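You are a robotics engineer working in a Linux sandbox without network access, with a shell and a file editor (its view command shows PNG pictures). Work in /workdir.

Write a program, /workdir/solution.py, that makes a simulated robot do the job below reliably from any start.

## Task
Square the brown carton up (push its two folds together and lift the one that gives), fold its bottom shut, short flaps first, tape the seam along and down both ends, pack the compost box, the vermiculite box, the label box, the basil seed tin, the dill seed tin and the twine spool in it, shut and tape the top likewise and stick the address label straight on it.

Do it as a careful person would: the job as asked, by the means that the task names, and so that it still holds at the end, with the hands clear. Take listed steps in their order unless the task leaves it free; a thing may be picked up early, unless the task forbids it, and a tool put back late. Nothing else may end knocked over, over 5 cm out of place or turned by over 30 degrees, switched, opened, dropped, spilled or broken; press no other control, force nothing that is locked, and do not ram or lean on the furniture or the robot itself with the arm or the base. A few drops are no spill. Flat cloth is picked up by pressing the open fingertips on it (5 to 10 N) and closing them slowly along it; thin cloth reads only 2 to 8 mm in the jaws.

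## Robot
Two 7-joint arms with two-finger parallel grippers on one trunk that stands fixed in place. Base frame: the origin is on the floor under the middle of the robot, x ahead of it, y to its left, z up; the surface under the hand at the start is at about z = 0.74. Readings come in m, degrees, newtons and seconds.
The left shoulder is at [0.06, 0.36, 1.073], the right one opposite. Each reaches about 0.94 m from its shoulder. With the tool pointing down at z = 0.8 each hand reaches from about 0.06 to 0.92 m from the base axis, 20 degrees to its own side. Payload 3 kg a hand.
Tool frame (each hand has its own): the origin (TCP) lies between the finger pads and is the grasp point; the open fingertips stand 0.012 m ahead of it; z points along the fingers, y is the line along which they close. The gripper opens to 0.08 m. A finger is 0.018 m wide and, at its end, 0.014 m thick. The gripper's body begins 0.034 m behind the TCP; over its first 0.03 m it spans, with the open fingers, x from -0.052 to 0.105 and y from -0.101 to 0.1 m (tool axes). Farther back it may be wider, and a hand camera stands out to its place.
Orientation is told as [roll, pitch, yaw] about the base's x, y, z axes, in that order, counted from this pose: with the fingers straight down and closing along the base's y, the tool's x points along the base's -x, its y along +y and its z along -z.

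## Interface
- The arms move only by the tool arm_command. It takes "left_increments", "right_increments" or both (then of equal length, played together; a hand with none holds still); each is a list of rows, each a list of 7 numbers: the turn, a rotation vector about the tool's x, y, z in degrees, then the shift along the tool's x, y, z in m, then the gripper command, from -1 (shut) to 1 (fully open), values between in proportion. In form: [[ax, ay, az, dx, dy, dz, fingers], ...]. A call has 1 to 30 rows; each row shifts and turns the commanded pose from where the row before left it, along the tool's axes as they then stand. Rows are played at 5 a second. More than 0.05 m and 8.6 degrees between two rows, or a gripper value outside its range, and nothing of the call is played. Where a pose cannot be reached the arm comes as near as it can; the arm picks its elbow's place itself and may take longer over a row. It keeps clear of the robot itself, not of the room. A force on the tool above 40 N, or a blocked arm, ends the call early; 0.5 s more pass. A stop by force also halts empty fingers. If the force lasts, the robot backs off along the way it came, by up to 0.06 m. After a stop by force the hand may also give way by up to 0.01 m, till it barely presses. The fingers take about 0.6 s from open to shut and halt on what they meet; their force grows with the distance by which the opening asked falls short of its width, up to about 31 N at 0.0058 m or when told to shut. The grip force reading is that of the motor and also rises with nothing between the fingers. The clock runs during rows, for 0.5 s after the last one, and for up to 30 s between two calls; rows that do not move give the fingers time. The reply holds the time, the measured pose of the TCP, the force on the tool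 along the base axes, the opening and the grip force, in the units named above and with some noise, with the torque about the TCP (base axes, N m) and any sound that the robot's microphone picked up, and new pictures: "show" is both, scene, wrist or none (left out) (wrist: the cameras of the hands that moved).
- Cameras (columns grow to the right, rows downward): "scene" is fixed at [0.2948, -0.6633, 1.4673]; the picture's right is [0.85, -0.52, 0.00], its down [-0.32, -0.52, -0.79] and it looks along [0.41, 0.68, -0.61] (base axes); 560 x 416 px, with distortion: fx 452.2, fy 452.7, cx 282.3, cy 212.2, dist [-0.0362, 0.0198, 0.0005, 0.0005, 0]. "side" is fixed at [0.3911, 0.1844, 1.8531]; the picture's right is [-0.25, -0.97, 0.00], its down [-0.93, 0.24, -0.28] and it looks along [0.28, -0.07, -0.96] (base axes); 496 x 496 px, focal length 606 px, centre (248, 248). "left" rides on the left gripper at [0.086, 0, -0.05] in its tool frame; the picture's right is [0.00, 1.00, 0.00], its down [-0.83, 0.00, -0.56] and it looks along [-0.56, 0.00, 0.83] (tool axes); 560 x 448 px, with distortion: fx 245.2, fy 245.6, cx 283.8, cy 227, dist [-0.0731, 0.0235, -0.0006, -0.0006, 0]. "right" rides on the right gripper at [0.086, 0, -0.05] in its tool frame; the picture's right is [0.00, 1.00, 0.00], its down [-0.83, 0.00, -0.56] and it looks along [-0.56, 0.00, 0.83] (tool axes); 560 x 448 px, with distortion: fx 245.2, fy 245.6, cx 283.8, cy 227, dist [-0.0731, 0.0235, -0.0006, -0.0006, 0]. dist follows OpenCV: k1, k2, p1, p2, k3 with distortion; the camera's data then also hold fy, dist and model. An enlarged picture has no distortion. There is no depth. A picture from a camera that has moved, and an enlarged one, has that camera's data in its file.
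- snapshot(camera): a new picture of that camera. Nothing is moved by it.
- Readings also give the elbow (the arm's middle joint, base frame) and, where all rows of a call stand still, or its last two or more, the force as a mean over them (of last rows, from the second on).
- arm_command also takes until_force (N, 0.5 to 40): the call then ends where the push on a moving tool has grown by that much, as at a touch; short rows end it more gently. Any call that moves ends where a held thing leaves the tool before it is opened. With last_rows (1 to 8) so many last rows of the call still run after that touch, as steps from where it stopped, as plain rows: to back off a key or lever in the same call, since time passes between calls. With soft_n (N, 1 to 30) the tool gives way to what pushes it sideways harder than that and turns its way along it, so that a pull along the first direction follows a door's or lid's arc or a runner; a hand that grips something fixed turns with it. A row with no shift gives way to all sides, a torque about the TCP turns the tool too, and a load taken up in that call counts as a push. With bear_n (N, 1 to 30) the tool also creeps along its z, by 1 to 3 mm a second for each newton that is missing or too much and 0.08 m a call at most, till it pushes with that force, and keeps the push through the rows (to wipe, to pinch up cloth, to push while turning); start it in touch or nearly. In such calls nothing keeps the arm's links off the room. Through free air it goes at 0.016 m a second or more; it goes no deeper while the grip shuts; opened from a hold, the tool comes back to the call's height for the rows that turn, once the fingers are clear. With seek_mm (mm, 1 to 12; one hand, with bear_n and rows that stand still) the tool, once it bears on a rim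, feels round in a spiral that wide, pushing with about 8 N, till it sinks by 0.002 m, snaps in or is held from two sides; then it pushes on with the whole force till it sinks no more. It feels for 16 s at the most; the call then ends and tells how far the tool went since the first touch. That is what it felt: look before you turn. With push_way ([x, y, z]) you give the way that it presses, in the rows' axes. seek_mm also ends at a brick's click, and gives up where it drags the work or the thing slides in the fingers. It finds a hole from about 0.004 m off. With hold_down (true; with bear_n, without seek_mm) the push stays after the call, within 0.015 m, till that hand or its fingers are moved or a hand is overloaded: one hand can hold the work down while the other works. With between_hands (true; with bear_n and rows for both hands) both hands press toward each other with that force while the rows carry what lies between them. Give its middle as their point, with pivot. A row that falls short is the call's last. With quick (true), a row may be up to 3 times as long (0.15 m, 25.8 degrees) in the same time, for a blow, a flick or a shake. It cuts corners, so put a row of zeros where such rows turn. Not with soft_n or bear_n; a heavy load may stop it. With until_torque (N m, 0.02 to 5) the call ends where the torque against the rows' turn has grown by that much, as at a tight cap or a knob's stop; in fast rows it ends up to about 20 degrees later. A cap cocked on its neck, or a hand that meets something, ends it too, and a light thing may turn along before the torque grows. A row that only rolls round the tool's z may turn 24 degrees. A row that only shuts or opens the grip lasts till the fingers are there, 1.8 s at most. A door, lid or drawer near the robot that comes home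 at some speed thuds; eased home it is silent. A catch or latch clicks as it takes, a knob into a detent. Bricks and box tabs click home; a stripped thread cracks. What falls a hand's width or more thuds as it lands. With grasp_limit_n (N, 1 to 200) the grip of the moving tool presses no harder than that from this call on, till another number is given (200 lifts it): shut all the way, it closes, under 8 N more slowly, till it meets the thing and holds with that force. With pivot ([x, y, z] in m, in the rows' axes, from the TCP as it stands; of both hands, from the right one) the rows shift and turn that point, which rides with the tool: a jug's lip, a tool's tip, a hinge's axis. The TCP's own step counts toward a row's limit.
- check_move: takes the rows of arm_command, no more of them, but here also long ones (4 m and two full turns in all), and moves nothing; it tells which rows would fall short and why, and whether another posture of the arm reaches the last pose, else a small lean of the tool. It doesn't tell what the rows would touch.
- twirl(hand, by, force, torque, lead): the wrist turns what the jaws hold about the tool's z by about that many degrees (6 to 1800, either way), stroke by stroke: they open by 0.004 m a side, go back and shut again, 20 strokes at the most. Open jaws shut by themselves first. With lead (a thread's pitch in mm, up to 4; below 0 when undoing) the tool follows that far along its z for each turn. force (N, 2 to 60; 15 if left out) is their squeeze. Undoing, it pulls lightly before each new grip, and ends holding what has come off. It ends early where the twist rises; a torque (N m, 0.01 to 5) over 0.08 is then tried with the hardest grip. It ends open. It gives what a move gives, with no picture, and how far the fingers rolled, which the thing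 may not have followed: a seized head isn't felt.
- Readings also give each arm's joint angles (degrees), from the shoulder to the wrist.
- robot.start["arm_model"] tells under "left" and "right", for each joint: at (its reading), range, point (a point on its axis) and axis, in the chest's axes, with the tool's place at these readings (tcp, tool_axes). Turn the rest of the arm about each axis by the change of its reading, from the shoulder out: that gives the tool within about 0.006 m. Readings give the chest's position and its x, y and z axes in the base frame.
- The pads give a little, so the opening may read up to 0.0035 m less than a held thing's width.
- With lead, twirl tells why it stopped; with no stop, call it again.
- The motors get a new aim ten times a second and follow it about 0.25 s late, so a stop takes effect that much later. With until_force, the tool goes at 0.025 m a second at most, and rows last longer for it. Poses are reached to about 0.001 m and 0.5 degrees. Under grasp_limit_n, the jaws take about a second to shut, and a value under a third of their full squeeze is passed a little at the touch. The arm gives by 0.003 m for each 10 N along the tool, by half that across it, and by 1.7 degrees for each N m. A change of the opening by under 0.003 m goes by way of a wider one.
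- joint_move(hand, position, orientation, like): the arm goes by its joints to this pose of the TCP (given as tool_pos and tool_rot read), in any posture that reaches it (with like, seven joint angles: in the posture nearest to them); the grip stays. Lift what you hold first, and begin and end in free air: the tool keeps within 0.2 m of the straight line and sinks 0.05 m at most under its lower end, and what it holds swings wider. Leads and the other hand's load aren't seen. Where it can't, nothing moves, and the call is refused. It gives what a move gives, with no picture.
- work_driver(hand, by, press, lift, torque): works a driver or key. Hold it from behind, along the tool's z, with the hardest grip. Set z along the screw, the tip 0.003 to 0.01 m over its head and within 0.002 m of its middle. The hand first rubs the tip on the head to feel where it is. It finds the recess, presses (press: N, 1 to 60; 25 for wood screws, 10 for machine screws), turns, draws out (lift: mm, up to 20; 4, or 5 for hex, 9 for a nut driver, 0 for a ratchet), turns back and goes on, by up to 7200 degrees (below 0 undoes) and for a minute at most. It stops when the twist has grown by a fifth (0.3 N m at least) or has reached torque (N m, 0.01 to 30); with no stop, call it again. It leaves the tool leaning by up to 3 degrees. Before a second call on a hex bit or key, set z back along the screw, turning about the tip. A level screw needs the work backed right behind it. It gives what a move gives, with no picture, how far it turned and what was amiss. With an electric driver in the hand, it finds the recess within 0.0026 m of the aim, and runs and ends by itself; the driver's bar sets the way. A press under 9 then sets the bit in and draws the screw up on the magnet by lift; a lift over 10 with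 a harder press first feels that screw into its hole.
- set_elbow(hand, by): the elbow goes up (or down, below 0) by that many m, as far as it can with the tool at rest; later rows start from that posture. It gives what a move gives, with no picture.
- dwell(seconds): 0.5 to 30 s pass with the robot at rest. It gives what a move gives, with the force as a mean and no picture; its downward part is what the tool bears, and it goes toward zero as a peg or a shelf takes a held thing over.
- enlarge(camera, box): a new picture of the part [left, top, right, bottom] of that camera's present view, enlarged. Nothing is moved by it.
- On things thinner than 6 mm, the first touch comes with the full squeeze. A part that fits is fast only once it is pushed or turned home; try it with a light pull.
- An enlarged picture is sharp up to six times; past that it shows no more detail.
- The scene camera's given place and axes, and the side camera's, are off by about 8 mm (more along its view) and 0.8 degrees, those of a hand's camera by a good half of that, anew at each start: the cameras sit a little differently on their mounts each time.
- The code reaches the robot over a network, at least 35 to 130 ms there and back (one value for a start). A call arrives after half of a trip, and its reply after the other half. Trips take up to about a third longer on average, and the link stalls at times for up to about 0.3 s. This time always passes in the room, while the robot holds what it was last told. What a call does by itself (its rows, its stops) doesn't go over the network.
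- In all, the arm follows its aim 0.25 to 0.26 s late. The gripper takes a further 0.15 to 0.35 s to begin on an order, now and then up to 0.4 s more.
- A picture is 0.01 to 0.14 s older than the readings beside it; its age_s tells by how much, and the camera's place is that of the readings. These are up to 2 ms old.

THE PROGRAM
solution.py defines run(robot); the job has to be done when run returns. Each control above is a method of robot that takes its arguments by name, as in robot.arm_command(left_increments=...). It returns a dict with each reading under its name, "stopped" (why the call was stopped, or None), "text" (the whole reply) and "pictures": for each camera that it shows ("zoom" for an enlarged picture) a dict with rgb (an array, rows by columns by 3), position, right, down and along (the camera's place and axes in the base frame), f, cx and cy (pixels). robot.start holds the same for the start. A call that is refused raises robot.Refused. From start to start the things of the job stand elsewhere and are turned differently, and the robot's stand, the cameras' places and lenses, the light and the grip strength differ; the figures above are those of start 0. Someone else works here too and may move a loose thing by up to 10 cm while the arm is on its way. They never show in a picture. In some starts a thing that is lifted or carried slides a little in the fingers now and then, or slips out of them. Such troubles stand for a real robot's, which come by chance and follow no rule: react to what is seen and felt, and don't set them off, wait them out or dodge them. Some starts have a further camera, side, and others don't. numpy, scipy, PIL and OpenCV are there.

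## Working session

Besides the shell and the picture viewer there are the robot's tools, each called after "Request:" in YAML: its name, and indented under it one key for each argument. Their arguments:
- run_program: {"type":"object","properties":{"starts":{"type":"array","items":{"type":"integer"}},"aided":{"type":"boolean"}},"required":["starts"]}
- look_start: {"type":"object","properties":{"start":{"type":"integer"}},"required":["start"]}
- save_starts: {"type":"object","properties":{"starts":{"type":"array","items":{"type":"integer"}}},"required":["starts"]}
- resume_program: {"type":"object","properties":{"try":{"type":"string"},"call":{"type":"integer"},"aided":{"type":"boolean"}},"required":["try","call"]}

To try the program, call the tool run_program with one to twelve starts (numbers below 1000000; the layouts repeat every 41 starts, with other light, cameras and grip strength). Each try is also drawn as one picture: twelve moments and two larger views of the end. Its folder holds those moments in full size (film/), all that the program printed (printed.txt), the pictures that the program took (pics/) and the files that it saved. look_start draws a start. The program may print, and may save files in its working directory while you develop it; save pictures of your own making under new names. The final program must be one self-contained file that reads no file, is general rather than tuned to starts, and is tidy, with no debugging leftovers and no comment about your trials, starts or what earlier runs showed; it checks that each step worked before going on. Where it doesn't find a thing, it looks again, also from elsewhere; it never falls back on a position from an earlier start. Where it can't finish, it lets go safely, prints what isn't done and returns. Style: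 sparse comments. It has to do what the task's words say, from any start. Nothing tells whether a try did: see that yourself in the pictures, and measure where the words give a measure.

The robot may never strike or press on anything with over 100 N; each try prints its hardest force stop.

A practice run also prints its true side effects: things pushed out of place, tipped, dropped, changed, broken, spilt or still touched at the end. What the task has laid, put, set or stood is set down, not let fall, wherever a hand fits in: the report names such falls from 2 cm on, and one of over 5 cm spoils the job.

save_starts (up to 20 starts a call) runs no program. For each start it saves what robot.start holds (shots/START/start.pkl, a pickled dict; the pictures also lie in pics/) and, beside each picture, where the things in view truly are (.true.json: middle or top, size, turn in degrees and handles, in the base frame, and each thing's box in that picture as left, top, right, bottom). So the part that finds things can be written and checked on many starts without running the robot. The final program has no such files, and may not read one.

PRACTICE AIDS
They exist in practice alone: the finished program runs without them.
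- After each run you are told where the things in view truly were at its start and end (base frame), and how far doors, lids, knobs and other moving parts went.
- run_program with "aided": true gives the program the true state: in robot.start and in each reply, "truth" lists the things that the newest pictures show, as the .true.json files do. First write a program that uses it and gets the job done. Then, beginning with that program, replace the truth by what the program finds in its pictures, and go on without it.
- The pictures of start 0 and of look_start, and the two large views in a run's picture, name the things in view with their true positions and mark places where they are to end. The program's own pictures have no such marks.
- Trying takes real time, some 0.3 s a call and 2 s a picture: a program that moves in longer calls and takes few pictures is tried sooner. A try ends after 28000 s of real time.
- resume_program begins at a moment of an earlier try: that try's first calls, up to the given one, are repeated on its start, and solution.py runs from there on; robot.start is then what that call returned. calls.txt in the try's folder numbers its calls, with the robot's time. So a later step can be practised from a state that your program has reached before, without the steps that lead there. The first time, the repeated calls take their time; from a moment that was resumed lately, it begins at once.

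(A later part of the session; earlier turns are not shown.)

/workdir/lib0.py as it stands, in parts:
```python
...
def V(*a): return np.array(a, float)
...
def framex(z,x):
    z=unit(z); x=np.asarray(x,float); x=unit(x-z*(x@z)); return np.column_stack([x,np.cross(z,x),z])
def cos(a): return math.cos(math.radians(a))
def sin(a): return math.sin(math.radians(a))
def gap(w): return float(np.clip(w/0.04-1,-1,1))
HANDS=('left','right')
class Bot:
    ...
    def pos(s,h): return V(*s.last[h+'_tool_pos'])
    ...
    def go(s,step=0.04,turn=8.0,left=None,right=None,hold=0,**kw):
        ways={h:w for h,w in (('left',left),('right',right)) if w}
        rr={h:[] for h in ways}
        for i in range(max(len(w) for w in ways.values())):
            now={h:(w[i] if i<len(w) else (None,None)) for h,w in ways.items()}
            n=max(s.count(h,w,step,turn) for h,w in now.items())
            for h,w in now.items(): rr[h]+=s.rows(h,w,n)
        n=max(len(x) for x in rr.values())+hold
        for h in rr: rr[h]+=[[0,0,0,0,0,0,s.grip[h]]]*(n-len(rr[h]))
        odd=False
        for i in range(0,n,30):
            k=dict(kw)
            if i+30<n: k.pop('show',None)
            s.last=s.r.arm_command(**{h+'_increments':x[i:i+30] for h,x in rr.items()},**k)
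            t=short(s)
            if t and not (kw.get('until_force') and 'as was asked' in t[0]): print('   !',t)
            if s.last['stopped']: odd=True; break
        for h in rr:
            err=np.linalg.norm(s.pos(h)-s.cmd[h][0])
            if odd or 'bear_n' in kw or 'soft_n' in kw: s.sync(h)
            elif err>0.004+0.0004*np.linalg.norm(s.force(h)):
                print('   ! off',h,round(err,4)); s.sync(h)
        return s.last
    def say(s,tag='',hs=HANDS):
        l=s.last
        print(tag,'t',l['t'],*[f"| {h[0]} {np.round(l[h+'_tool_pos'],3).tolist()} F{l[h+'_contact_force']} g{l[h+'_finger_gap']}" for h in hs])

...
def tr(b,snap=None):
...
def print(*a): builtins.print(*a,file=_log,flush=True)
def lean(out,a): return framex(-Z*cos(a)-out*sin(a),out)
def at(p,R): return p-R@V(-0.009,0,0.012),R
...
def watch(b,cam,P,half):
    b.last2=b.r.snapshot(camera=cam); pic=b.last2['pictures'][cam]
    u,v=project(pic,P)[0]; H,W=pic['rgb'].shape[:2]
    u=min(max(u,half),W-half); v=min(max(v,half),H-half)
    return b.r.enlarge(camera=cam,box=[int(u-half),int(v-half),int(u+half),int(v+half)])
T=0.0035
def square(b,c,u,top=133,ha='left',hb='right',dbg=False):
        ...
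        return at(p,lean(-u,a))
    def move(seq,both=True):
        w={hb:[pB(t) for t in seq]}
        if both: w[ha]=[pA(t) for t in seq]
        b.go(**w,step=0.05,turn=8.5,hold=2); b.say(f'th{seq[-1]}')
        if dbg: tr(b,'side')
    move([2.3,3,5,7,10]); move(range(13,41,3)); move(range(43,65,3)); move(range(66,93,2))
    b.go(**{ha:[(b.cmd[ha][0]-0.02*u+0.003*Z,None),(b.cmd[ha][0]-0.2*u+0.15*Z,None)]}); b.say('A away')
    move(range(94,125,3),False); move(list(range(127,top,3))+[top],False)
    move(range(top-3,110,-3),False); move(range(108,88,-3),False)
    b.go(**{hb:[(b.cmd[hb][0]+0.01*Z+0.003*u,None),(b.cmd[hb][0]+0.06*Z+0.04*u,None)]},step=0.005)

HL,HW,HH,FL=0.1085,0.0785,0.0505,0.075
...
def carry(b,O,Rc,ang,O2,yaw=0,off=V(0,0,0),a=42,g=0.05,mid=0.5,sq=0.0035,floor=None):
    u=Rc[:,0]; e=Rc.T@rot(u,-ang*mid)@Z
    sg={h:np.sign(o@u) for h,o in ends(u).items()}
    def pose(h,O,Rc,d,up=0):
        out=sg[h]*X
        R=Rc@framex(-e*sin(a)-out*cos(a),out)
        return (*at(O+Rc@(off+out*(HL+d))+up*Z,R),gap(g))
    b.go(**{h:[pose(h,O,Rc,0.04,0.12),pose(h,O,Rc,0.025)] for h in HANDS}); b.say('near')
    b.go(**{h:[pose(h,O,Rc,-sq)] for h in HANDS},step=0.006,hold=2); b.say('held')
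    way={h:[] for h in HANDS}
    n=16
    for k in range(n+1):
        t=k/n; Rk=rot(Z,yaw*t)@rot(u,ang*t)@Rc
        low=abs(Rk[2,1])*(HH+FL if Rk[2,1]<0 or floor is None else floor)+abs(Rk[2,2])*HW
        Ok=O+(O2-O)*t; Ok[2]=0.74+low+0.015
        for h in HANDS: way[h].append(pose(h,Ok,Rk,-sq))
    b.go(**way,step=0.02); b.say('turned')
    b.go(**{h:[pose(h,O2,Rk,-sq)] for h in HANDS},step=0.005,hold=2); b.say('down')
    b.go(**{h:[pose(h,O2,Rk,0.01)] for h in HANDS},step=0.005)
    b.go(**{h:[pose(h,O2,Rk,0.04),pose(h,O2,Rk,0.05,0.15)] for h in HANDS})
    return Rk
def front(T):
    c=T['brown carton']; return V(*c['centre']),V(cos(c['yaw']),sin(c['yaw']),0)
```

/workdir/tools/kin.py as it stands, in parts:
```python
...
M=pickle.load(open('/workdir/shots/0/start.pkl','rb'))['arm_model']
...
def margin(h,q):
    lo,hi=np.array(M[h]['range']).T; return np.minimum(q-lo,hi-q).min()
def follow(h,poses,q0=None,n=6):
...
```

```bash
cd /workdir && d=$(ls -d runs/*|tail -1); cut -c1-220 $d/log.txt
```

```text
down t 23.6 | l [0.426, 0.205, 0.755] F[0.2, -0.9, 0.1] g0.06 | r [0.426, -0.175, 0.768] F[0.3, 0.6, 0.3] g0.04
pushed t 26.1 | l [0.427, 0.196, 0.755] F[-0.2, 2.4, 0.0] g0.06 | r [0.426, -0.16, 0.768] F[0.4, -2.1, 0.5] g0.0403
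len 0.3591569641814375 [0.42693717 0.184899   0.74418799] [ 0.4261     -0.17425797  0.74985768]
th10 t 28.1 | l [0.428, 0.2, 0.755] F[0.0, 13.8, -0.8] g0.06 | r [0.428, -0.152, 0.787] F[0.2, -12.9, 1.1] g0.0417
th40 t 31.2 | l [0.427, 0.2, 0.755] F[-0.7, 6.6, -1.8] g0.06 | r [0.427, -0.124, 0.856] F[0.2, -5.6, 3.6] g0.0407
th64 t 33.8 | l [0.427, 0.2, 0.756] F[-0.7, 4.5, -1.4] g0.06 | r [0.428, -0.075, 0.893] F[-0.7, -4.4, 6.5] g0.0406
th92 t 37.7 | l [0.427, 0.217, 0.756] F[0.5, -0.1, -0.4] g0.06 | r [0.427, -0.004, 0.908] F[-0.8, -1.1, 12.9] g0.0401
A away t 39.7 | l [0.426, 0.417, 0.906] F[-0.6, -0.4, -0.4] g0.06 | r [0.427, -0.004, 0.908] F[-1.6, -0.4, 12.5] g0.0401
th124 t 42.9 | l [0.427, 0.417, 0.906] F[0.4, -0.1, -0.5] g0.06 | r [0.427, 0.078, 0.885] F[0.9, 2.3, 5.1] g0.0405
th133 t 44.6 | l [0.427, 0.417, 0.906] F[-0.3, 0.0, 0.0] g0.06 | r [0.427, 0.095, 0.868] F[-0.1, 1.5, 3.7] g0.0398
th112 t 47.0 | l [0.427, 0.417, 0.906] F[0.3, -0.4, -1.1] g0.06 | r [0.428, 0.049, 0.897] F[0.7, 1.0, 2.9] g0.0398
th90 t 49.4 | l [0.427, 0.417, 0.906] F[-0.1, -1.1, -0.4] g0.06 | r [0.428, -0.009, 0.908] F[-1.2, -0.6, 14.3] g0.0396
   truth C[0.427, 0.075, 0.742] yaw-90.0 tilt0 bbf=0.0 btf=0.0 bw=103.4 fbf=0.1 lw=76.6 rbf=0.0 rtf=0.0 rw=76.6
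   ! ['stopped in row 20 (right hand): the force on the tool passed its limit at 48 N (the readings are from after the stop); the commanded pose is now the measured one']
near t 63.6 | l [0.429, 0.227, 0.862] F[1.6, 0.0, -1.0] g0.0499 | r [0.43, -0.08, 0.869] F[1.5, 0.4, -0.7] g0.054
   ! ['left hand out of reach, approached as far as the arm can: row 11 (row 11: joint 6 at its end (1 is at the shoulder); short by 0.004 m and 0.0 degrees)', 'stopped in row 11 (right hand): the force on the tool passe
held t 66.4 | l [0.425, 0.21, 0.832] F[1.2, 2.5, 0.1] g0.0498 | r [0.43, -0.073, 0.832] F[0.0, -1.6, -0.3] g0.0555
   ! ['left hand out of reach, approached as far as the arm can: row 2 (row 2: joint 6 at its end (1 is at the shoulder); short by 0.005 m and 1.0 degrees)']
   ! off left 0.114
   ! off right 0.1177
turned t 67.5 | l [0.425, 0.205, 0.834] F[-0.7, 17.3, 3.4] g0.0496 | r [0.426, -0.052, 0.834] F[0.4, -17.9, -0.5] g0.0517
down t 73.2 | l [0.4, 0.103, 0.87] F[-0.2, -0.1, 0.6] g0.0501 | r [0.52, -0.099, 0.868] F[0.9, 2.0, 5.7] g0.0514
   truth C[0.33, -0.019, 0.866] yaw-52.0 tilt90 bbf=-1.3 bw=140.1 fbf=-1.4 lbf=1.4 lw=39.9 rbf=1.2 rtf=1.3 rw=39.9
brown carton [0.33, -0.019, 0.866] None None
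brown carton right bottom flap [0.469, -0.116, 0.951] [0.469, -0.117, 0.913] 1.2
brown carton left bottom flap [0.34, 0.051, 0.951] [0.34, 0.051, 0.913] 1.4
brown carton back bottom flap [0.48, -0.046, 0.955] [0.48, -0.047, 0.917] -1.3
brown carton right wall [0.469, -0.117, 0.866] [0.396, -0.1, 0.866] 39.9
brown carton left wall [0.34, 0.051, 0.866] [0.413, 0.034, 0.866] 39.9
brown carton front bottom flap [0.329, -0.019, 0.955] [0.33, -0.019, 0.917] -1.4
brown carton back wall [0.48, -0.047, 0.866] [0.543, -0.131, 0.866] 140.1
brown carton right top flap [0.469, -0.116, 0.782] [0.469, -0.117, 0.82] 1.3
```

View /workdir/runs/017_start0/film.png

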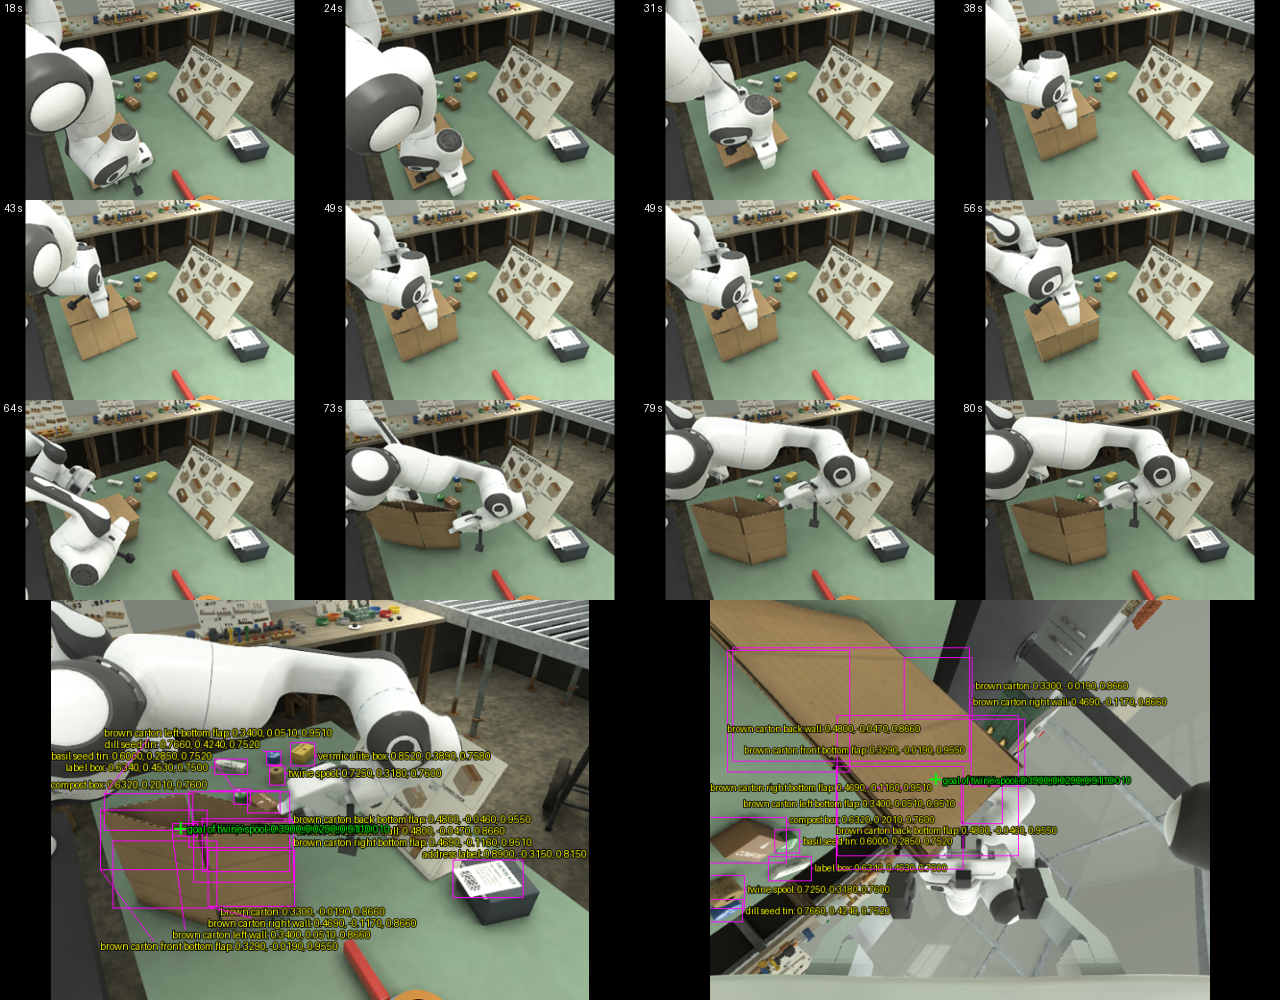

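```bash
cd /workdir
cat > tmp/x.py <<'E'
import sys; sys.path.insert(0,'/workdir/tools')
from kin import *
for x in (0.40,0.46,0.55):
  for a in (42,30):
    for h,sg in (('left',1),('right',-1)):
        out=sg*Y; res=[]
        poses=[]
        phis=[0,-15,-30,-45,-15,15,30,45,60,75,90]
        for ph in phis:
            e=cos(ph)*Z+sin(ph)*X
            poses.append(at(V(x,0,0.84)+out*0.108,framex(-e*sin(a)-out*cos(a),out)))
        r=follow(h,poses)
        print(x,a,h,[(ph,int(margin(h,q)) if e<0.002 else 'X') for ph,(q,e) in zip(phis,r)], np.round(r[-1][0]).astype(int))
print(M['left']['range'])
E
python3 tmp/x.py
```

```text
0.4 42 left [(0, 21), (-15, 18), (-30, 9), (-45, 8), (-15, 17), (15, 25), (30, 30), (45, 36), (60, 42), (75, 48), (90, 53)] [ 19  41 -11 121  62 106 -77]
0.4 42 right [(0, 21), (-15, 18), (-30, 7), (-45, 8), (-15, 17), (15, 25), (30, 30), (45, 36), (60, 42), (75, 48), (90, 53)] [ 19  41 -11 121  62 106 -77]
0.4 30 left [(0, 21), (-15, 18), (-30, 11), (-45, 10), (-15, 17), (15, 24), (30, 28), (45, 33), (60, 37), (75, 41), (90, 44)] [ 16  37  -9 129  70 100 -79]
0.4 30 right [(0, 21), (-15, 19), (-30, 8), (-45, 10), (-15, 17), (15, 24), (30, 28), (45, 33), (60, 37), (75, 41), (90, 44)] [ 16  37  -9 129  70 100 -79]
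0.46 42 left [(0, 30), (-15, 27), (-30, 15), (-45, 14), (-15, 26), (15, 35), (30, 40), (45, 47), (60, 53), (75, 58), (90, 53)] [ 13  46  -7 109  61 107 -71]
0.46 42 right [(0, 30), (-15, 27), (-30, 13), (-45, 14), (-15, 26), (15, 35), (30, 40), (45, 47), (60, 53), (75, 58), (90, 53)] [ 13  46  -7 109  61 107 -71]
0.46 30 left [(0, 31), (-15, 28), (-30, 14), (-45, 15), (-15, 26), (15, 34), (30, 38), (45, 43), (60, 48), (75, 52), (90, 55)] [ 10  41  -5 118  69 101 -73]
0.46 30 right [(0, 31), (-15, 28), (-30, 12), (-45, 13), (-15, 26), (15, 34), (30, 39), (45, 43), (60, 48), (75, 52), (90, 55)] [ 10  41  -5 118  69 101 -72]
0.55 42 left [(0, 45), (-15, 42), (-30, 21), (-45, 21), (-15, 40), (15, 51), (30, 58), (45, 60), (60, 54), (75, 48), (90, 42)] [  5  56   1  88  58 110 -60]
0.55 42 right [(0, 44), (-15, 42), (-30, 19), (-45, 20), (-15, 40), (15, 51), (30, 58), (45, 60), (60, 54), (75, 48), (90, 42)] [  5  56   1  88  58 110 -60]
0.55 30 left [(0, 46), (-15, 39), (-30, 19), (-45, 12), (-15, 42), (15, 50), (30, 55), (45, 60), (60, 57), (75, 53), (90, 48)] [  1  50   3 100  65 101 -62]
0.55 30 right [(0, 46), (-15, 38), (-30, 17), (-45, 6), (-15, 42), (15, 50), (30, 55), (45, 60), (60, 57), (75, 53), (90, 48)] [  1  50   3 100  65 101 -62]
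[[-164.0, 164.0], [-99.0, 99.0], [-164.0, 164.0], [6.0, 174.0], [-164.0, 164.0], [-33.0, 179.0], [-209.0, 119.0]]
```

```bash
cd /workdir
python3 - <<'E'
s=open('lib0.py').read()
s=s.replace("""move(list(range(127,top,3))+[top],False)
""","""move(list(range(127,top,3))+[top],False)
    for i in range(3):
        b.last=b.r.dwell(seconds=2); b.say('dwell')
""")
s=s.replace("b.go(**{h:[pose(h,O,Rc,0.04,0.12),pose(h,O,Rc,0.025)] for h in HANDS})","b.go(**{h:[pose(h,O,Rc,0.08,0.15),pose(h,O,Rc,0.06,0.02),pose(h,O,Rc,0.03)] for h in HANDS})")
s+='''
def sides(d): return {'left':d,'right':-d} if d[1]+0.3*d[0]>0 else {'left':-d,'right':d}
def onflap(hinge,out,ph,r,lam,side=1,g=0.0):
    R=lean(out,lam); d=cos(ph)*Z-sin(ph)*out; n=side*(sin(ph)*Z+cos(ph)*out)
    if side>0 and ph<-lam: return (*at(hinge+FL*d+T*n+(FL-r)*R[:,2],R),gap(g))
    if side<0 and ph>-lam: return hinge+FL*d+(FL-r)*R[:,2]-R@V(0.009,0,0.012),R,gap(g)
    c=min((R@V(x,0,0.012) for x in(-0.009,0.009)),key=lambda c:c@n)
    p=hinge+r*d+(T if side>0 else 0)*n
    return p-R@V(0,0,0.012)-n*((c-R@V(0,0,0.012))@n),R,gap(g)
def splay(b,top,w,to=-70,g=0.03):
    S=sides(w); P=lambda h,ph,r=0.055: onflap(top+0.075*S[h],S[h],ph,r,22,-1,g)
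    b.go(**{h:[(P(h,10)[0]+0.07*Z+0.05*S[h],*P(h,10)[1:]),(P(h,10)[0]+0.04*Z,None),P(h,10)] for h in HANDS}); b.say('in')
    b.go(**{h:[P(h,ph) for ph in range(0,to-1,-5)] for h in HANDS},hold=5); b.say('splayed')
    b.go(**{h:[P(h,ph) for ph in range(to,-20,10)]+[(P(h,-25)[0]+0.05*Z,None)] for h in HANDS})
def fold(b,top,d,dist,a0,a1,lam,r1,wait=1,g=0.03,dbg=None):
    S=sides(d); P=lambda h,ph: onflap(top+dist*S[h],S[h],ph,np.interp(ph,[0,80],[0.053,r1]),lam,1,g)
    b.go(**{h:[(P(h,a0)[0]*V(1,1,0)+(top[2]+0.13)*Z+0.01*S[h],*P(h,a0)[1:]),(P(h,a0)[0]+0.01*S[h],None)] for h in HANDS}); b.say('beside')
    seq=list(np.arange(a0,a1,6))+[a1]
    for k in range(0,len(seq),8):
        b.go(**{h:[P(h,ph) for ph in seq[k:k+8]] for h in HANDS},hold=2); b.say(f'ph{seq[k:k+8][-1]}')
        if dbg: tr(b,dbg)
    b.last=b.r.dwell(seconds=wait); b.say('waited')
    b.go(**{h:[P(h,ph) for ph in np.arange(a1,59,-8)]+[(P(h,60)[0]*V(1,1,0)+(top[2]+0.13)*Z+0.06*S[h],None)] for h in HANDS})
def standing(T):
    c=T['brown carton']; u=V(cos(c['yaw']),sin(c['yaw']),0); return V(*c['centre']),u
'''
open('lib0.py','w').write(s)
E
cat > exp.py <<'E'
def run(robot):
    b=Bot(robot)
    b.go(left=[(b.pos('left')+0.01*Y+0.02*Z,None)],right=[(b.pos('right')-0.02*Y+0.04*Z,None)])
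    square(b,V(0.426,0.003,0.74),-Y)
    robot.dwell(seconds=2); T=tr(b,'side')
    f,u=front(T); O=f*V(1,1,0)+Z*(0.74+HW); Rc=np.column_stack([u,np.cross(Z,u),Z])
    b.go(right=[(b.pos('right')-0.12*Y+0.03*Z,None)])
    O=V(0.46,0.0,0.74+HH+FL)
    Rc=carry(b,f*V(1,1,0)+Z*(0.74+HW),Rc,-90,O,yaw=35,mid=0.15)
    robot.dwell(seconds=2); T=tr(b,'side')
    for k,x in T.items():
        if 'carton' in k: print(k,x.get('centre'),x.get('pivot'),x.get('now'))
    u,v,w=Rc.T
    splay(b,O+0.051*Z,w); tr(b,'side')
    fold(b,O+0.047*Z,u,0.105,-10,126,20,0.04,wait=6,dbg='side'); robot.dwell(seconds=2); tr(b,'side')
E
cat lib0.py exp.py > solution.py
```

```text
(no output)
```

Request:
resume_program:
  try: "runs/008_start0"
  call: 12
  aided: true

```text
start 0: the program ran to its end; ended at 121 s after 44 calls; force stops 0; side effects: none; picture: runs/018_start0/film.png
truly, at the start (base frame, m): brown carton middle [0.634, 0.004, 0.742], turned -86.0 degrees; compost box middle [0.635, 0.193, 0.76], turned 109.0 degrees; brown carton inside top [0.589, 0.001, 0.818], turned -86.0 degrees; vermiculite box middle [0.852, 0.389, 0.758], turned -154.0 degrees; label box middle [0.634, 0.453, 0.75], turned -50.0 degrees; basil seed tin middle [0.6, 0.285, 0.752], turned -125.0 degrees; dill seed tin middle [0.766, 0.424, 0.752], turned 13.0 degrees; twine spool middle [0.725, 0.318, 0.76], turned -132.0 degrees; address label middle [0.89, -0.315, 0.815], turned -108.0 degrees; brown carton back wall middle [0.644, -0.146, 0.751], turned to 178.0 degrees (shut 90.0, open 0.0); brown carton back bottom flap middle [0.555, -0.151, 0.751], turned to 0.0 degrees (shut 90.0, open 0.0); brown carton right wall middle [0.646, -0.176, 0.744], turned to 2.0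 degrees (shut 90.0, open 0.0); brown carton right bottom flap middle [0.561, -0.181, 0.744], turned to -0.0 degrees (shut 90.0, open 0.0); brown carton back top flap middle [0.732, -0.14, 0.751], turned to 0.0 degrees (shut 90.0, open 0.0); brown carton right top flap middle [0.73, -0.17, 0.744], turned to -0.0 degrees (shut 90.0, open 0.0); brown carton front bottom flap middle [0.545, -0.002, 0.742], turned to 0.0 degrees (shut 90.0, open 0.0)
truly, at the end (base frame, m): brown carton middle [0.396, -0.045, 0.866], turned -55.0 degrees; compost box middle [0.632, 0.201, 0.76], turned 101.0 degrees; brown carton inside top [0.459, 0.0, 0.911], turned -55.0 degrees; vermiculite box middle [0.852, 0.389, 0.758], turned -154.0 degrees; label box middle [0.634, 0.453, 0.75], turned -50.0 degrees; basil seed tin middle [0.6, 0.285, 0.752], turned -125.0 degrees; dill seed tin middle [0.766, 0.424, 0.752], turned 13.0 degrees; twine spool middle [0.725, 0.318, 0.76], turned -132.0 degrees; address label middle [0.89, -0.315, 0.815], turned -108.0 degrees; brown carton right bottom flap middle [0.501, -0.059, 0.927], turned to 69.3 degrees (shut 90.0, open 0.0); brown carton left bottom flap middle [0.418, 0.057, 0.927], turned to 69.3 degrees (shut 90.0, open 0.0); brown carton right wall middle [0.521, -0.088, 0.866], turned to 89.2 degrees (shut 90.0, open 0.0); brown carton left wall middle [0.397, 0.086, 0.866], turned to 89.2 degrees (shut 90.0, open 0.0); brown carton back bottom flap middle [0.541, 0.056, 0.948], turned to -36.3 degrees (shut 90.0, open 0.0); brown carton front bottom flap middle [0.378, -0.058, 0.948], turned to -36.1 degrees (shut 90.0, open 0.0); brown carton back wall middle [0.522, 0.043, 0.866], turned to 90.8 degrees (shut 90.0, open 0.0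)
truly, parts that move: brown carton back wall turns from 90 (shut) to 0 (open) degrees: 178 at the start, 46.5 to 178 on the way, 90.8 at the end; brown carton back bottom flap turns from 90 (shut) to 0 (open) degrees: 0 at the start, -71.2 to 0 on the way, -36.3 at the end; brown carton right wall turns from 90 (shut) to 0 (open) degrees: 2 at the start, 2 to 133.5 on the way, 89.2 at the end; brown carton right bottom flap turns from 90 (shut) to 0 (open) degrees: -0 at the start, -0 to 117.1 on the way, 69.3 at the end; brown carton back top flap turns from 90 (shut) to 0 (open) degrees: 0 at the start, 0 to 0.7 on the way, 0.7 at the end; brown carton right top flap turns from 90 (shut) to 0 (open) degrees: -0 at the start, -0 to -0 on the way, 0 at the end; brown carton front bottom flap turns from 90 (shut) to 0 (open) degrees: 0 at the start, -70.8 to 0.1 on the way, -36.1 at the end; brown carton left wall turns from 90 (shut) to 0 (open) degrees: 2 at the start, 2 to 90.6 on the way, 89.2 at the end
```

```bash
cd /workdir && d=$(ls -d runs/*|tail -1); tail -n +9 $d/log.txt | cut -c1-260
```

```text
th124 t 43.7 | l [0.428, 0.416, 0.906] F[0.1, -0.4, -0.1] g0.06 | r [0.428, 0.078, 0.885] F[0.1, 2.4, 6.0] g0.0404
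th133 t 45.3 | l [0.428, 0.416, 0.906] F[0.9, 0.4, -0.6] g0.06 | r [0.426, 0.095, 0.868] F[-1.1, 1.3, 2.0] g0.0402
dwell t 48.0 | l [0.428, 0.416, 0.906] F[0.5, 0.3, -0.5] g0.06 | r [0.427, 0.095, 0.868] F[-0.8, 1.2, 3.0] g0.0402
dwell t 50.6 | l [0.428, 0.416, 0.906] F[-0.8, 0.7, -1.4] g0.06 | r [0.427, 0.095, 0.868] F[-0.1, 1.1, 1.4] g0.0402
dwell t 53.2 | l [0.428, 0.416, 0.906] F[0.0, 0.0, 0.5] g0.06 | r [0.427, 0.094, 0.868] F[-0.5, 1.8, 2.8] g0.0402
th112 t 55.6 | l [0.428, 0.416, 0.906] F[-1.0, 0.5, -0.5] g0.06 | r [0.427, 0.049, 0.897] F[0.0, 0.5, 4.3] g0.0402
th90 t 58.1 | l [0.427, 0.416, 0.906] F[-0.8, 0.4, 0.5] g0.06 | r [0.428, -0.008, 0.908] F[-1.6, -0.1, 12.9] g0.0399
   truth C[0.426, 0.075, 0.742] yaw-90.0 tilt0 bbf=0.0 btf=0.0 bw=90.8 ltf=-0.0 lw=89.2 rbf=0.0 rtf=0.0 rw=89.2
near t 71.1 | l [0.427, 0.226, 0.819] F[-0.6, 0.2, 0.4] g0.0501 | r [0.426, -0.078, 0.82] F[-0.9, 0.2, 1.0] g0.0502
held t 73.3 | l [0.427, 0.198, 0.82] F[-0.3, 7.5, 0.4] g0.0503 | r [0.426, -0.049, 0.82] F[-0.4, -7.6, 0.9] g0.0502
turned t 77.4 | l [0.391, 0.101, 0.881] F[-6.0, 7.7, 0.2] g0.05 | r [0.532, -0.101, 0.881] F[5.2, -8.0, 0.3] g0.0496
down t 79.0 | l [0.391, 0.102, 0.867] F[-6.5, 9.1, 2.9] g0.0504 | r [0.533, -0.1, 0.868] F[4.8, -7.1, 4.8] g0.0491
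   truth C[0.395, -0.04, 0.866] yaw-55.0 tilt90 bbf=0.0 bw=94.2 fbf=0.1 lbf=0.0 lw=85.8 rbf=0.0 rw=85.8
brown carton [0.395, -0.04, 0.866] None None
brown carton inside None None None
brown carton right bottom flap [0.522, -0.087, 0.951] [0.522, -0.087, 0.913] 0.0
brown carton left bottom flap [0.399, 0.088, 0.951] [0.399, 0.088, 0.913] 0.0
brown carton right wall [0.522, -0.087, 0.866] [0.457, -0.124, 0.866] 85.8
brown carton left wall [0.399, 0.088, 0.866] [0.464, 0.125, 0.866] 85.8
brown carton back bottom flap [0.526, 0.04, 0.955] [0.526, 0.04, 0.917] 0.0
brown carton front bottom flap [0.395, -0.04, 0.955] [0.395, -0.04, 0.917] 0.1
brown carton back wall [0.526, 0.04, 0.866] [0.585, -0.046, 0.866] 94.2
in t 89.2 | l [0.504, 0.03, 0.986] F[1.0, -0.1, -0.6] g0.0296 | r [0.418, -0.03, 0.986] F[-0.1, 0.7, -0.8] g0.0301
splayed t 93.9 | l [0.566, 0.073, 0.953] F[-3.8, -3.0, 3.3] g0.0296 | r [0.354, -0.074, 0.953] F[2.7, 2.6, 3.3] g0.0301
   truth C[0.394, -0.041, 0.866] yaw-55.0 tilt90 bbf=-36.3 bw=93.7 fbf=-36.1 lbf=0.0 lw=86.3 rbf=0.0 rw=86.3
beside t 99.5 | l [0.379, 0.116, 0.974] F[-0.1, 0.3, -0.6] g0.0296 | r [0.54, -0.115, 0.974] F[0.3, -0.2, 0.6] g0.0301
ph32 t 102.1 | l [0.409, 0.075, 0.97] F[-2.5, 3.2, 0.9] g0.0296 | r [0.513, -0.076, 0.97] F[2.7, -4.2, 1.1] g0.0301
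   truth C[0.396, -0.045, 0.866] yaw-55.0 tilt90 bbf=-36.3 bw=90.7 fbf=-36.1 lbf=31.7 lw=89.3 rbf=31.1 rw=89.3
ph80 t 104.9 | l [0.421, 0.057, 0.939] F[0.5, -1.8, 6.2] g0.03 | r [0.5, -0.057, 0.939] F[-0.7, 1.1, 5.9] g0.0299
   truth C[0.396, -0.045, 0.866] yaw-55.0 tilt90 bbf=-36.3 bw=90.7 fbf=-36.1 lbf=74.2 lw=89.3 rbf=74.2 rw=89.3
ph126 t 107.7 | l [0.422, 0.056, 0.912] F[-0.1, -0.7, 6.8] g0.0302 | r [0.5, -0.056, 0.912] F[-0.6, 2.3, 5.4] g0.0301
   truth C[0.396, -0.045, 0.866] yaw-55.0 tilt90 bbf=-43.1 bw=90.7 fbf=-38.1 lbf=116.9 lw=89.3 rbf=116.5 rw=89.3
waited t 114.4 | l [0.422, 0.056, 0.912] F[0.7, -2.3, 6.4] g0.0298 | r [0.5, -0.056, 0.912] F[-0.4, 1.6, 5.7] g0.0301
   truth C[0.396, -0.045, 0.866] yaw-55.0 tilt90 bbf=-36.3 bw=90.8 fbf=-36.1 lbf=69.3 lw=89.2 rbf=69.3 rw=89.2
```

View /workdir/runs/018_start0/film.png

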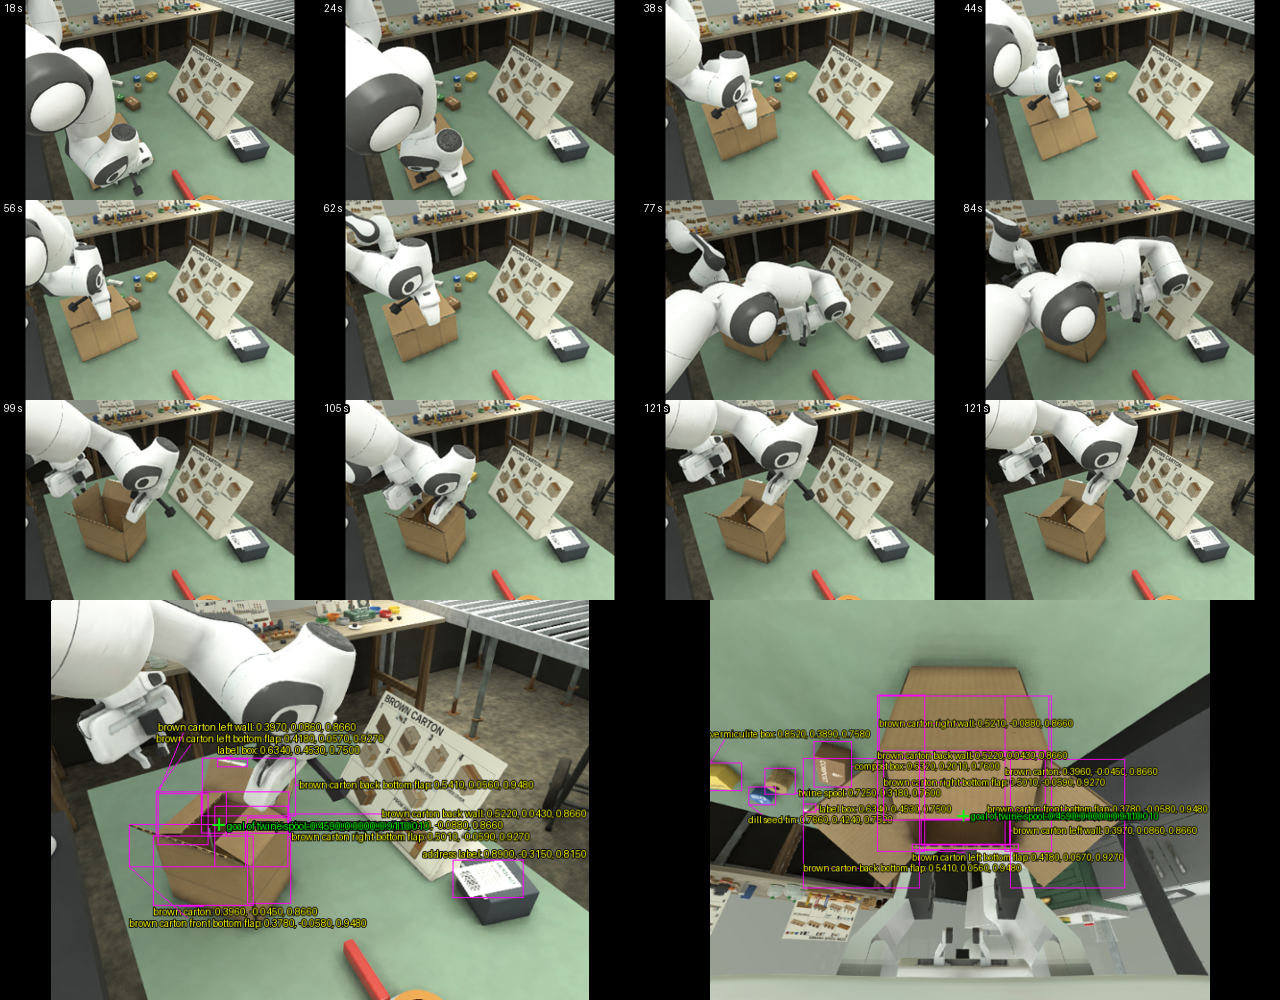

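```bash
cd /workdir
tail -3 runs/018_start0/calls.txt
cat > exp.py <<'E'
def run(robot):
    b=Bot(robot)
    O=V(0.459,0.0,0.866); u=V(cos(-55),sin(-55),0); w=np.cross(Z,u)
    b.go(left=[(b.pos('left')+0.03*Z+0.05*w,None)],right=[(b.pos('right')+0.03*Z-0.05*w,None)])
    fold(b,O+0.051*Z,w,0.075,-60,92,35,0.04,wait=4,dbg='side'); robot.dwell(seconds=2); tr(b,'side')
    b.go(right=[(b.pos('right')+0.05*Z-0.15*Y,None)])
    R=lean(-u,30); P=O-0.075*u+0.055*Z
    b.go(left=[(*at(P+0.1*Z,R),1)])
    for z in (0.05,0.03,0.02,0.012,0.008,0.005,0.003):
        b.go(left=[at(P+z*Z,R)],step=0.006,hold=2); b.say(f'z{z}',['left']); tr(b,'side')
    watch(b,'scene',O+0.05*Z,70)
E
cat lib0.py exp.py > solution.py
```

```text
54 118.2 s arm_command
55 120.8 s dwell
56 121.0 s snapshot
```

Request:
resume_program:
  try: "runs/018_start0"
  call: 56
  aided: true

```text
start 0: the program ran to its end; ended at 160 s after 32 calls; force stops 4, the hardest at 53 N; side effects: kit carton front bottom is still touched; kit carton back bottom is still touched; picture: runs/019_start0/film.png
truly, at the start (base frame, m): brown carton middle [0.634, 0.004, 0.742], turned -86.0 degrees; compost box middle [0.635, 0.193, 0.76], turned 109.0 degrees; brown carton inside top [0.589, 0.001, 0.818], turned -86.0 degrees; vermiculite box middle [0.852, 0.389, 0.758], turned -154.0 degrees; label box middle [0.634, 0.453, 0.75], turned -50.0 degrees; basil seed tin middle [0.6, 0.285, 0.752], turned -125.0 degrees; dill seed tin middle [0.766, 0.424, 0.752], turned 13.0 degrees; twine spool middle [0.725, 0.318, 0.76], turned -132.0 degrees; address label middle [0.89, -0.315, 0.815], turned -108.0 degrees; brown carton back wall middle [0.644, -0.146, 0.751], turned to 178.0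 degrees (shut 90.0, open 0.0); brown carton back bottom flap middle [0.555, -0.151, 0.751], turned to 0.0 degrees (shut 90.0, open 0.0); brown carton right wall middle [0.646, -0.176, 0.744], turned to 2.0 degrees (shut 90.0, open 0.0); brown carton right bottom flap middle [0.561, -0.181, 0.744], turned to -0.0 degrees (shut 90.0, open 0.0); brown carton back top flap middle [0.732, -0.14, 0.751], turned to 0.0 degrees (shut 90.0, open 0.0); brown carton right top flap middle [0.73, -0.17, 0.744], turned to -0.0 degrees (shut 90.0, open 0.0); brown carton front bottom flap middle [0.545, -0.002, 0.742], turned to 0.0 degrees (shut 90.0, open 0.0)
truly, at the end (base frame, m): brown carton middle [0.387, -0.182, 0.865], turned -4.0 degrees; compost box middle [0.632, 0.201, 0.76], turned 101.0 degrees; brown carton inside top [0.393, -0.105, 0.91], turned -4.0 degrees; vermiculite box middle [0.852, 0.389, 0.758], turned -154.0 degrees; label box middle [0.634, 0.453, 0.75], turned -50.0 degrees; basil seed tin middle [0.6, 0.285, 0.752], turned -125.0 degrees; dill seed tin middle [0.766, 0.424, 0.752], turned 13.0 degrees; twine spool middle [0.725, 0.318, 0.76], turned -132.0 degrees; address label middle [0.89, -0.315, 0.815], turned -108.0 degrees; brown carton front bottom flap middle [0.387, -0.192, 0.953], turned to -15.4 degrees (shut 90.0, open 0.0); brown carton back bottom flap middle [0.427, 0.003, 0.931], turned to -66.2 degrees (shut 90.0, open 0.0); brown carton left bottom flap middle [0.332, -0.107, 0.929], turned to 63.3 degrees (shut 90.0, open 0.0); brown carton back wall middle [0.424, -0.032, 0.865], turned to 99.7 degrees (shut 90.0, open 0.0); brown carton right bottom flap middle [0.478, -0.107, 0.926], turned to 68.7 degrees (shut 90.0, open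 0.0); brown carton back top flap middle [0.425, -0.024, 0.777], turned to -12.2 degrees (shut 90.0, open 0.0); brown carton left wall middle [0.299, -0.098, 0.865], turned to 80.3 degrees (shut 90.0, open 0.0)
truly, parts that move: brown carton back wall turns from 90 (shut) to 0 (open) degrees: 178 at the start, 46.5 to 178 on the way, 99.7 at the end; brown carton back bottom flap turns from 90 (shut) to 0 (open) degrees: 0 at the start, -71.2 to 0 on the way, -66.2 at the end; brown carton right wall turns from 90 (shut) to 0 (open) degrees: 2 at the start, 2 to 133.5 on the way, 78.3 at the end; brown carton right bottom flap turns from 90 (shut) to 0 (open) degrees: -0 at the start, -0 to 117.1 on the way, 68.7 at the end; brown carton back top flap turns from 90 (shut) to 0 (open) degrees: 0 at the start, -12.2 to 0.9 on the way, -12.2 at the end; brown carton right top flap turns from 90 (shut) to 0 (open) degrees: -0 at the start, -0 to -0 on the way, 0 at the end; brown carton front bottom flap turns from 90 (shut) to 0 (open) degrees: 0 at the start, -70.8 to 0.1 on the way, -15.4 at the end; brown carton left wall turns from 90 (shut) to 0 (open) degrees: 2 at the start, 2 to 90.6 on the way, 80.3 at the end
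```

```bash
cd /workdir && d=$(ls -d runs/*|tail -1); cut -c1-260 $d/log.txt
```

```text
beside t 126.4 | l [0.584, 0.088, 0.938] F[-1.6, -1.0, 0.0] g0.03 | r [0.333, -0.086, 0.94] F[-0.7, 0.4, 0.7] g0.03
ph-18 t 129.1 | l [0.55, 0.064, 0.973] F[1.3, 0.9, -1.5] g0.03 | r [0.369, -0.062, 0.975] F[-0.7, 0.1, -0.3] g0.03
   truth C[0.396, -0.044, 0.879] yaw-55.0 tilt90 bbf=-23.7 bw=92.0 fbf=-23.7 lbf=69.2 lw=88.0 rbf=69.2 rw=88.0
   ! ['stopped in row 8 (left hand): the force on the tool passed its limit at 52 N (the readings are from after the stop); the commanded pose is now the measured one']
ph30 t 131.2 | l [0.538, 0.058, 0.977] F[3.6, 2.4, -1.8] g0.03 | r [0.389, -0.048, 0.976] F[-2.2, -1.4, -1.4] g0.03
   truth C[0.396, -0.03, 0.921] yaw-55.0 tilt89 bbf=-24.4 btf=0.8 bw=100.7 fbf=-23.7 ftf=0.7 lbf=68.6 rbf=68.8
   ! ['stopped in row 2 (left hand): the force on the tool passed its limit at 47 N (the readings are from after the stop); the commanded pose is now the measured one']
ph78 t 132.4 | l [0.542, 0.063, 0.972] F[2.7, 3.5, -2.5] g0.03 | r [0.393, -0.044, 0.968] F[0.0, 0.2, -1.1] g0.03
   truth C[0.4, -0.028, 0.914] yaw-54.0 tilt88 bbf=-25.0 btf=0.8 bw=100.3 fbf=-21.8 ftf=0.7 lbf=68.0 rbf=68.8
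   ! ['stopped in row 2 (left hand): the force on the tool passed its limit at 53 N (the readings are from after the stop); the commanded pose is now the measured one']
ph92 t 133.5 | l [0.542, 0.064, 0.963] F[4.5, 1.8, -1.0] g0.03 | r [0.394, -0.044, 0.954] F[-1.2, -1.3, -1.0] g0.03
   truth C[0.404, -0.025, 0.899] yaw-54.0 tilt87 bbf=-25.7 btf=0.8 bw=99.8 fbf=-19.8 ftf=0.7 lbf=67.3 rbf=68.8
waited t 138.3 | l [0.542, 0.064, 0.963] F[3.4, 2.1, -0.9] g0.03 | r [0.394, -0.044, 0.954] F[-3.7, -1.9, -0.4] g0.03
   ! ['stopped in row 2 (left hand): the force on the tool passed its limit at 46 N (the readings are from after the stop); the commanded pose is now the measured one']
   truth C[0.407, -0.023, 0.887] yaw-54.0 tilt85 bbf=-26.1 btf=0.8 bw=99.4 fbf=-18.1 ftf=0.7 lbf=66.7 rbf=68.8
z0.05 t 149.9 | l [0.408, 0.072, 0.978] F[0.9, 0.4, -1.0] g0.0796
   truth C[0.385, -0.15, 0.866] yaw-5.0 tilt89 bbf=-27.2 bw=102.0 fbf=-27.7 lbf=66.7 lw=78.0 rbf=68.7 rw=78.0
z0.03 t 151.9 | l [0.408, 0.074, 0.961] F[-0.3, 5.6, 7.1] g0.0792
   truth C[0.386, -0.166, 0.866] yaw-3.0 tilt90 bbf=-43.6 bw=102.8 fbf=-25.8 lbf=66.3 lw=77.2 rbf=68.7 rw=77.2
z0.02 t 153.5 | l [0.408, 0.075, 0.952] F[1.4, 10.7, 11.1] g0.0785
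   truth C[0.387, -0.172, 0.866] yaw-4.0 tilt90 bbf=-51.1 bw=101.7 fbf=-22.2 lbf=65.5 lw=78.3 rbf=68.7 rw=78.3
z0.012 t 155.0 | l [0.407, 0.076, 0.944] F[0.1, 14.7, 11.2] g0.0786
   truth C[0.387, -0.177, 0.866] yaw-4.0 tilt90 bbf=-58.0 btf=-9.8 bw=100.6 fbf=-18.6 lbf=64.7 lw=79.4 rbf=68.7
z0.008 t 156.4 | l [0.407, 0.076, 0.94] F[-1.5, 15.1, 10.5] g0.0787
   truth C[0.387, -0.179, 0.866] yaw-4.0 tilt90 bbf=-61.4 btf=-10.6 bw=100.3 fbf=-17.7 lbf=64.3 lw=79.7 rbf=68.7
z0.005 t 157.8 | l [0.408, 0.076, 0.936] F[-1.7, 17.3, 9.6] g0.0787
   truth C[0.387, -0.181, 0.865] yaw-4.0 tilt90 bbf=-64.6 btf=-11.9 bw=99.9 fbf=-16.3 lbf=63.8 lw=80.1 rbf=68.7
z0.003 t 159.1 | l [0.407, 0.077, 0.934] F[-2.0, 15.8, 10.1] g0.0785
   truth C[0.387, -0.181, 0.865] yaw-4.0 tilt90 bbf=-66.2 btf=-12.2 bw=99.7 fbf=-15.5 lbf=63.4 lw=80.3 rbf=68.7
```

```bash
cd /workdir
python3 - <<'E'
s=open('lib0.py').read()
s=s.replace("P=lambda h,ph: onflap(top+dist*S[h],S[h],ph,np.interp(ph,[0,80],[0.053,r1]),lam,1,g)","P=lambda h,ph: onflap(top+dist*S[h],S[h],ph,np.interp(ph,[-40,0,80],[0.056,0.052,r1]),np.interp(ph,[0,60],[0,lam]),1,g)")
s=s.replace("""            if s.last['stopped']: odd=True; break""","""            if s.last['stopped']:
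                odd=True
                if 'passed its limit' in s.last['text'] and not kw.get('until_force'): s.say('STOP'); raise RuntimeError('force stop')
                break""")
open('lib0.py','w').write(s)
E
cat lib0.py exp.py > solution.py
```

```text
(no output)
```

Request:
resume_program:
  try: "runs/018_start0"
  call: 56
  aided: true

```text
start 0: the program crashed; ended at 131 s after 5 calls; force stops 1, the hardest at 48 N; side effects: kit carton back bottom is still touched; kit carton front bottom is still touched; picture: runs/020_start0/film.png
truly, at the start (base frame, m): brown carton middle [0.634, 0.004, 0.742], turned -86.0 degrees; compost box middle [0.635, 0.193, 0.76], turned 109.0 degrees; brown carton inside top [0.589, 0.001, 0.818], turned -86.0 degrees; vermiculite box middle [0.852, 0.389, 0.758], turned -154.0 degrees; label box middle [0.634, 0.453, 0.75], turned -50.0 degrees; basil seed tin middle [0.6, 0.285, 0.752], turned -125.0 degrees; dill seed tin middle [0.766, 0.424, 0.752], turned 13.0 degrees; twine spool middle [0.725, 0.318, 0.76], turned -132.0 degrees; address label middle [0.89, -0.315, 0.815], turned -108.0 degrees; brown carton back wall middle [0.644, -0.146, 0.751], turned to 178.0 degrees (shut 90.0, open 0.0); brown carton back bottom flap middle [0.555, -0.151, 0.751], turned to 0.0 degrees (shut 90.0, open 0.0); brown carton right wall middle [0.646, -0.176, 0.744], turned to 2.0 degrees (shut 90.0, open 0.0); brown carton right bottom flap middle [0.561, -0.181, 0.744], turned to -0.0 degrees (shut 90.0, open 0.0); brown carton back top flap middle [0.732, -0.14, 0.751], turned to 0.0 degrees (shut 90.0, open 0.0); brown carton right top flap middle [0.73, -0.17, 0.744], turned to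 -0.0 degrees (shut 90.0, open 0.0); brown carton front bottom flap middle [0.545, -0.002, 0.742], turned to 0.0 degrees (shut 90.0, open 0.0)
truly, at the end (base frame, m): brown carton middle [0.401, -0.043, 0.866], turned -54.0 degrees; compost box middle [0.632, 0.201, 0.76], turned 101.0 degrees; vermiculite box middle [0.852, 0.389, 0.758], turned -154.0 degrees; label box middle [0.634, 0.453, 0.75], turned -50.0 degrees; basil seed tin middle [0.6, 0.285, 0.752], turned -125.0 degrees; dill seed tin middle [0.766, 0.424, 0.752], turned 13.0 degrees; twine spool middle [0.725, 0.318, 0.76], turned -132.0 degrees; address label middle [0.89, -0.315, 0.815], turned -108.0 degrees; brown carton front bottom flap middle [0.405, -0.04, 0.955], turned to 7.5 degrees (shut 90.0, open 0.0); brown carton back bottom flap middle [0.522, 0.043, 0.955], turned to 7.5 degrees (shut 90.0, open 0.0); brown carton back wall middle [0.526, 0.046, 0.867], turned to 90.1 degrees (shut 90.0, open 0.0); brown carton left bottom flap middle [0.422, 0.059, 0.927], turned to 69.4 degrees (shut 90.0, open 0.0); brown carton right bottom flap middle [0.505, -0.056, 0.927], turned to 69.3 degrees (shut 90.0, open 0.0); brown carton left wall middle [0.401, 0.089, 0.867], turned to 89.9 degrees (shut 90.0, open 0.0); brown carton right wall middle [0.525, -0.085, 0.867], turned to 89.9 degrees (shut 90.0, open 0.0); brown carton front top flap middle [0.4, -0.043, 0.778], turned to -0.8 degrees (shut 90.0, open 0.0)
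truly, parts that move: brown carton back wall turns from 90 (shut) to 0 (open) degrees: 178 at the start, 90.1 to 178 on the way, 90.1 at the end; brown carton back bottom flap turns from 90 (shut) to 0 (open) degrees: 0 at the start, -36.3 to 7.5 on the way, 7.5 at the end; brown carton right wall turns from 90 (shut) to 0 (open) degrees: 2 at the start, 2 to 89.9 on the way, 89.9 at the end; brown carton right bottom flap turns from 90 (shut) to 0 (open) degrees: -0 at the start, -0 to 69.3 on the way, 69.3 at the end; brown carton back top flap turns from 90 (shut) to 0 (open) degrees: 0 at the start, 0 to 0.9 on the way, 0.9 at the end; brown carton right top flap turns from 90 (shut) to 0 (open) degrees: -0 at the start, -0 to -0 on the way, -0 at the end; brown carton front bottom flap turns from 90 (shut) to 0 (open) degrees: 0 at the start, -36.1 to 7.5 on the way, 7.5 at the end; brown carton left bottom flap turns from 90 (shut) to 0 (open) degrees: 69.3 at the start, 69.3 to 69.4 on the way, 69.4 at the end
Traceback (most recent call last):
  File "solution.py", line 225, in run
    fold(b,O+0.051*Z,w,0.075,-60,92,35,0.04,wait=4,dbg='side'); robot.dwell(seconds=2); tr(b,'side')
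    ~~~~^^^^^^^^^^^^^^^^^^^^^^^^^^^^^^^^^^^^^^^^^^^^^^^^^^^^^^
  File "solution.py", line 215, in fold
    b.go(**{h:[P(h,ph) for ph in seq[k:k+8]] for h in HANDS},hold=2); b.say(f'ph{seq[k:k+8][-1]}')
    ~~~~^^^^^^^^^^^^^^^^^^^^^^^^^^^^^^^^^^^^^^^^^^^^^^^^^^^^^^^^^^^^
  File "solution.py", line 67, in go
    if 'passed its limit' in s.last['text'] and not kw.get('until_force'): s.say('STOP'); raise RuntimeError('force stop')
                                                                                          ^^^^^^^^^^^^^^^^^^^^^^^^^^^^^^^^
RuntimeError: force stop
```

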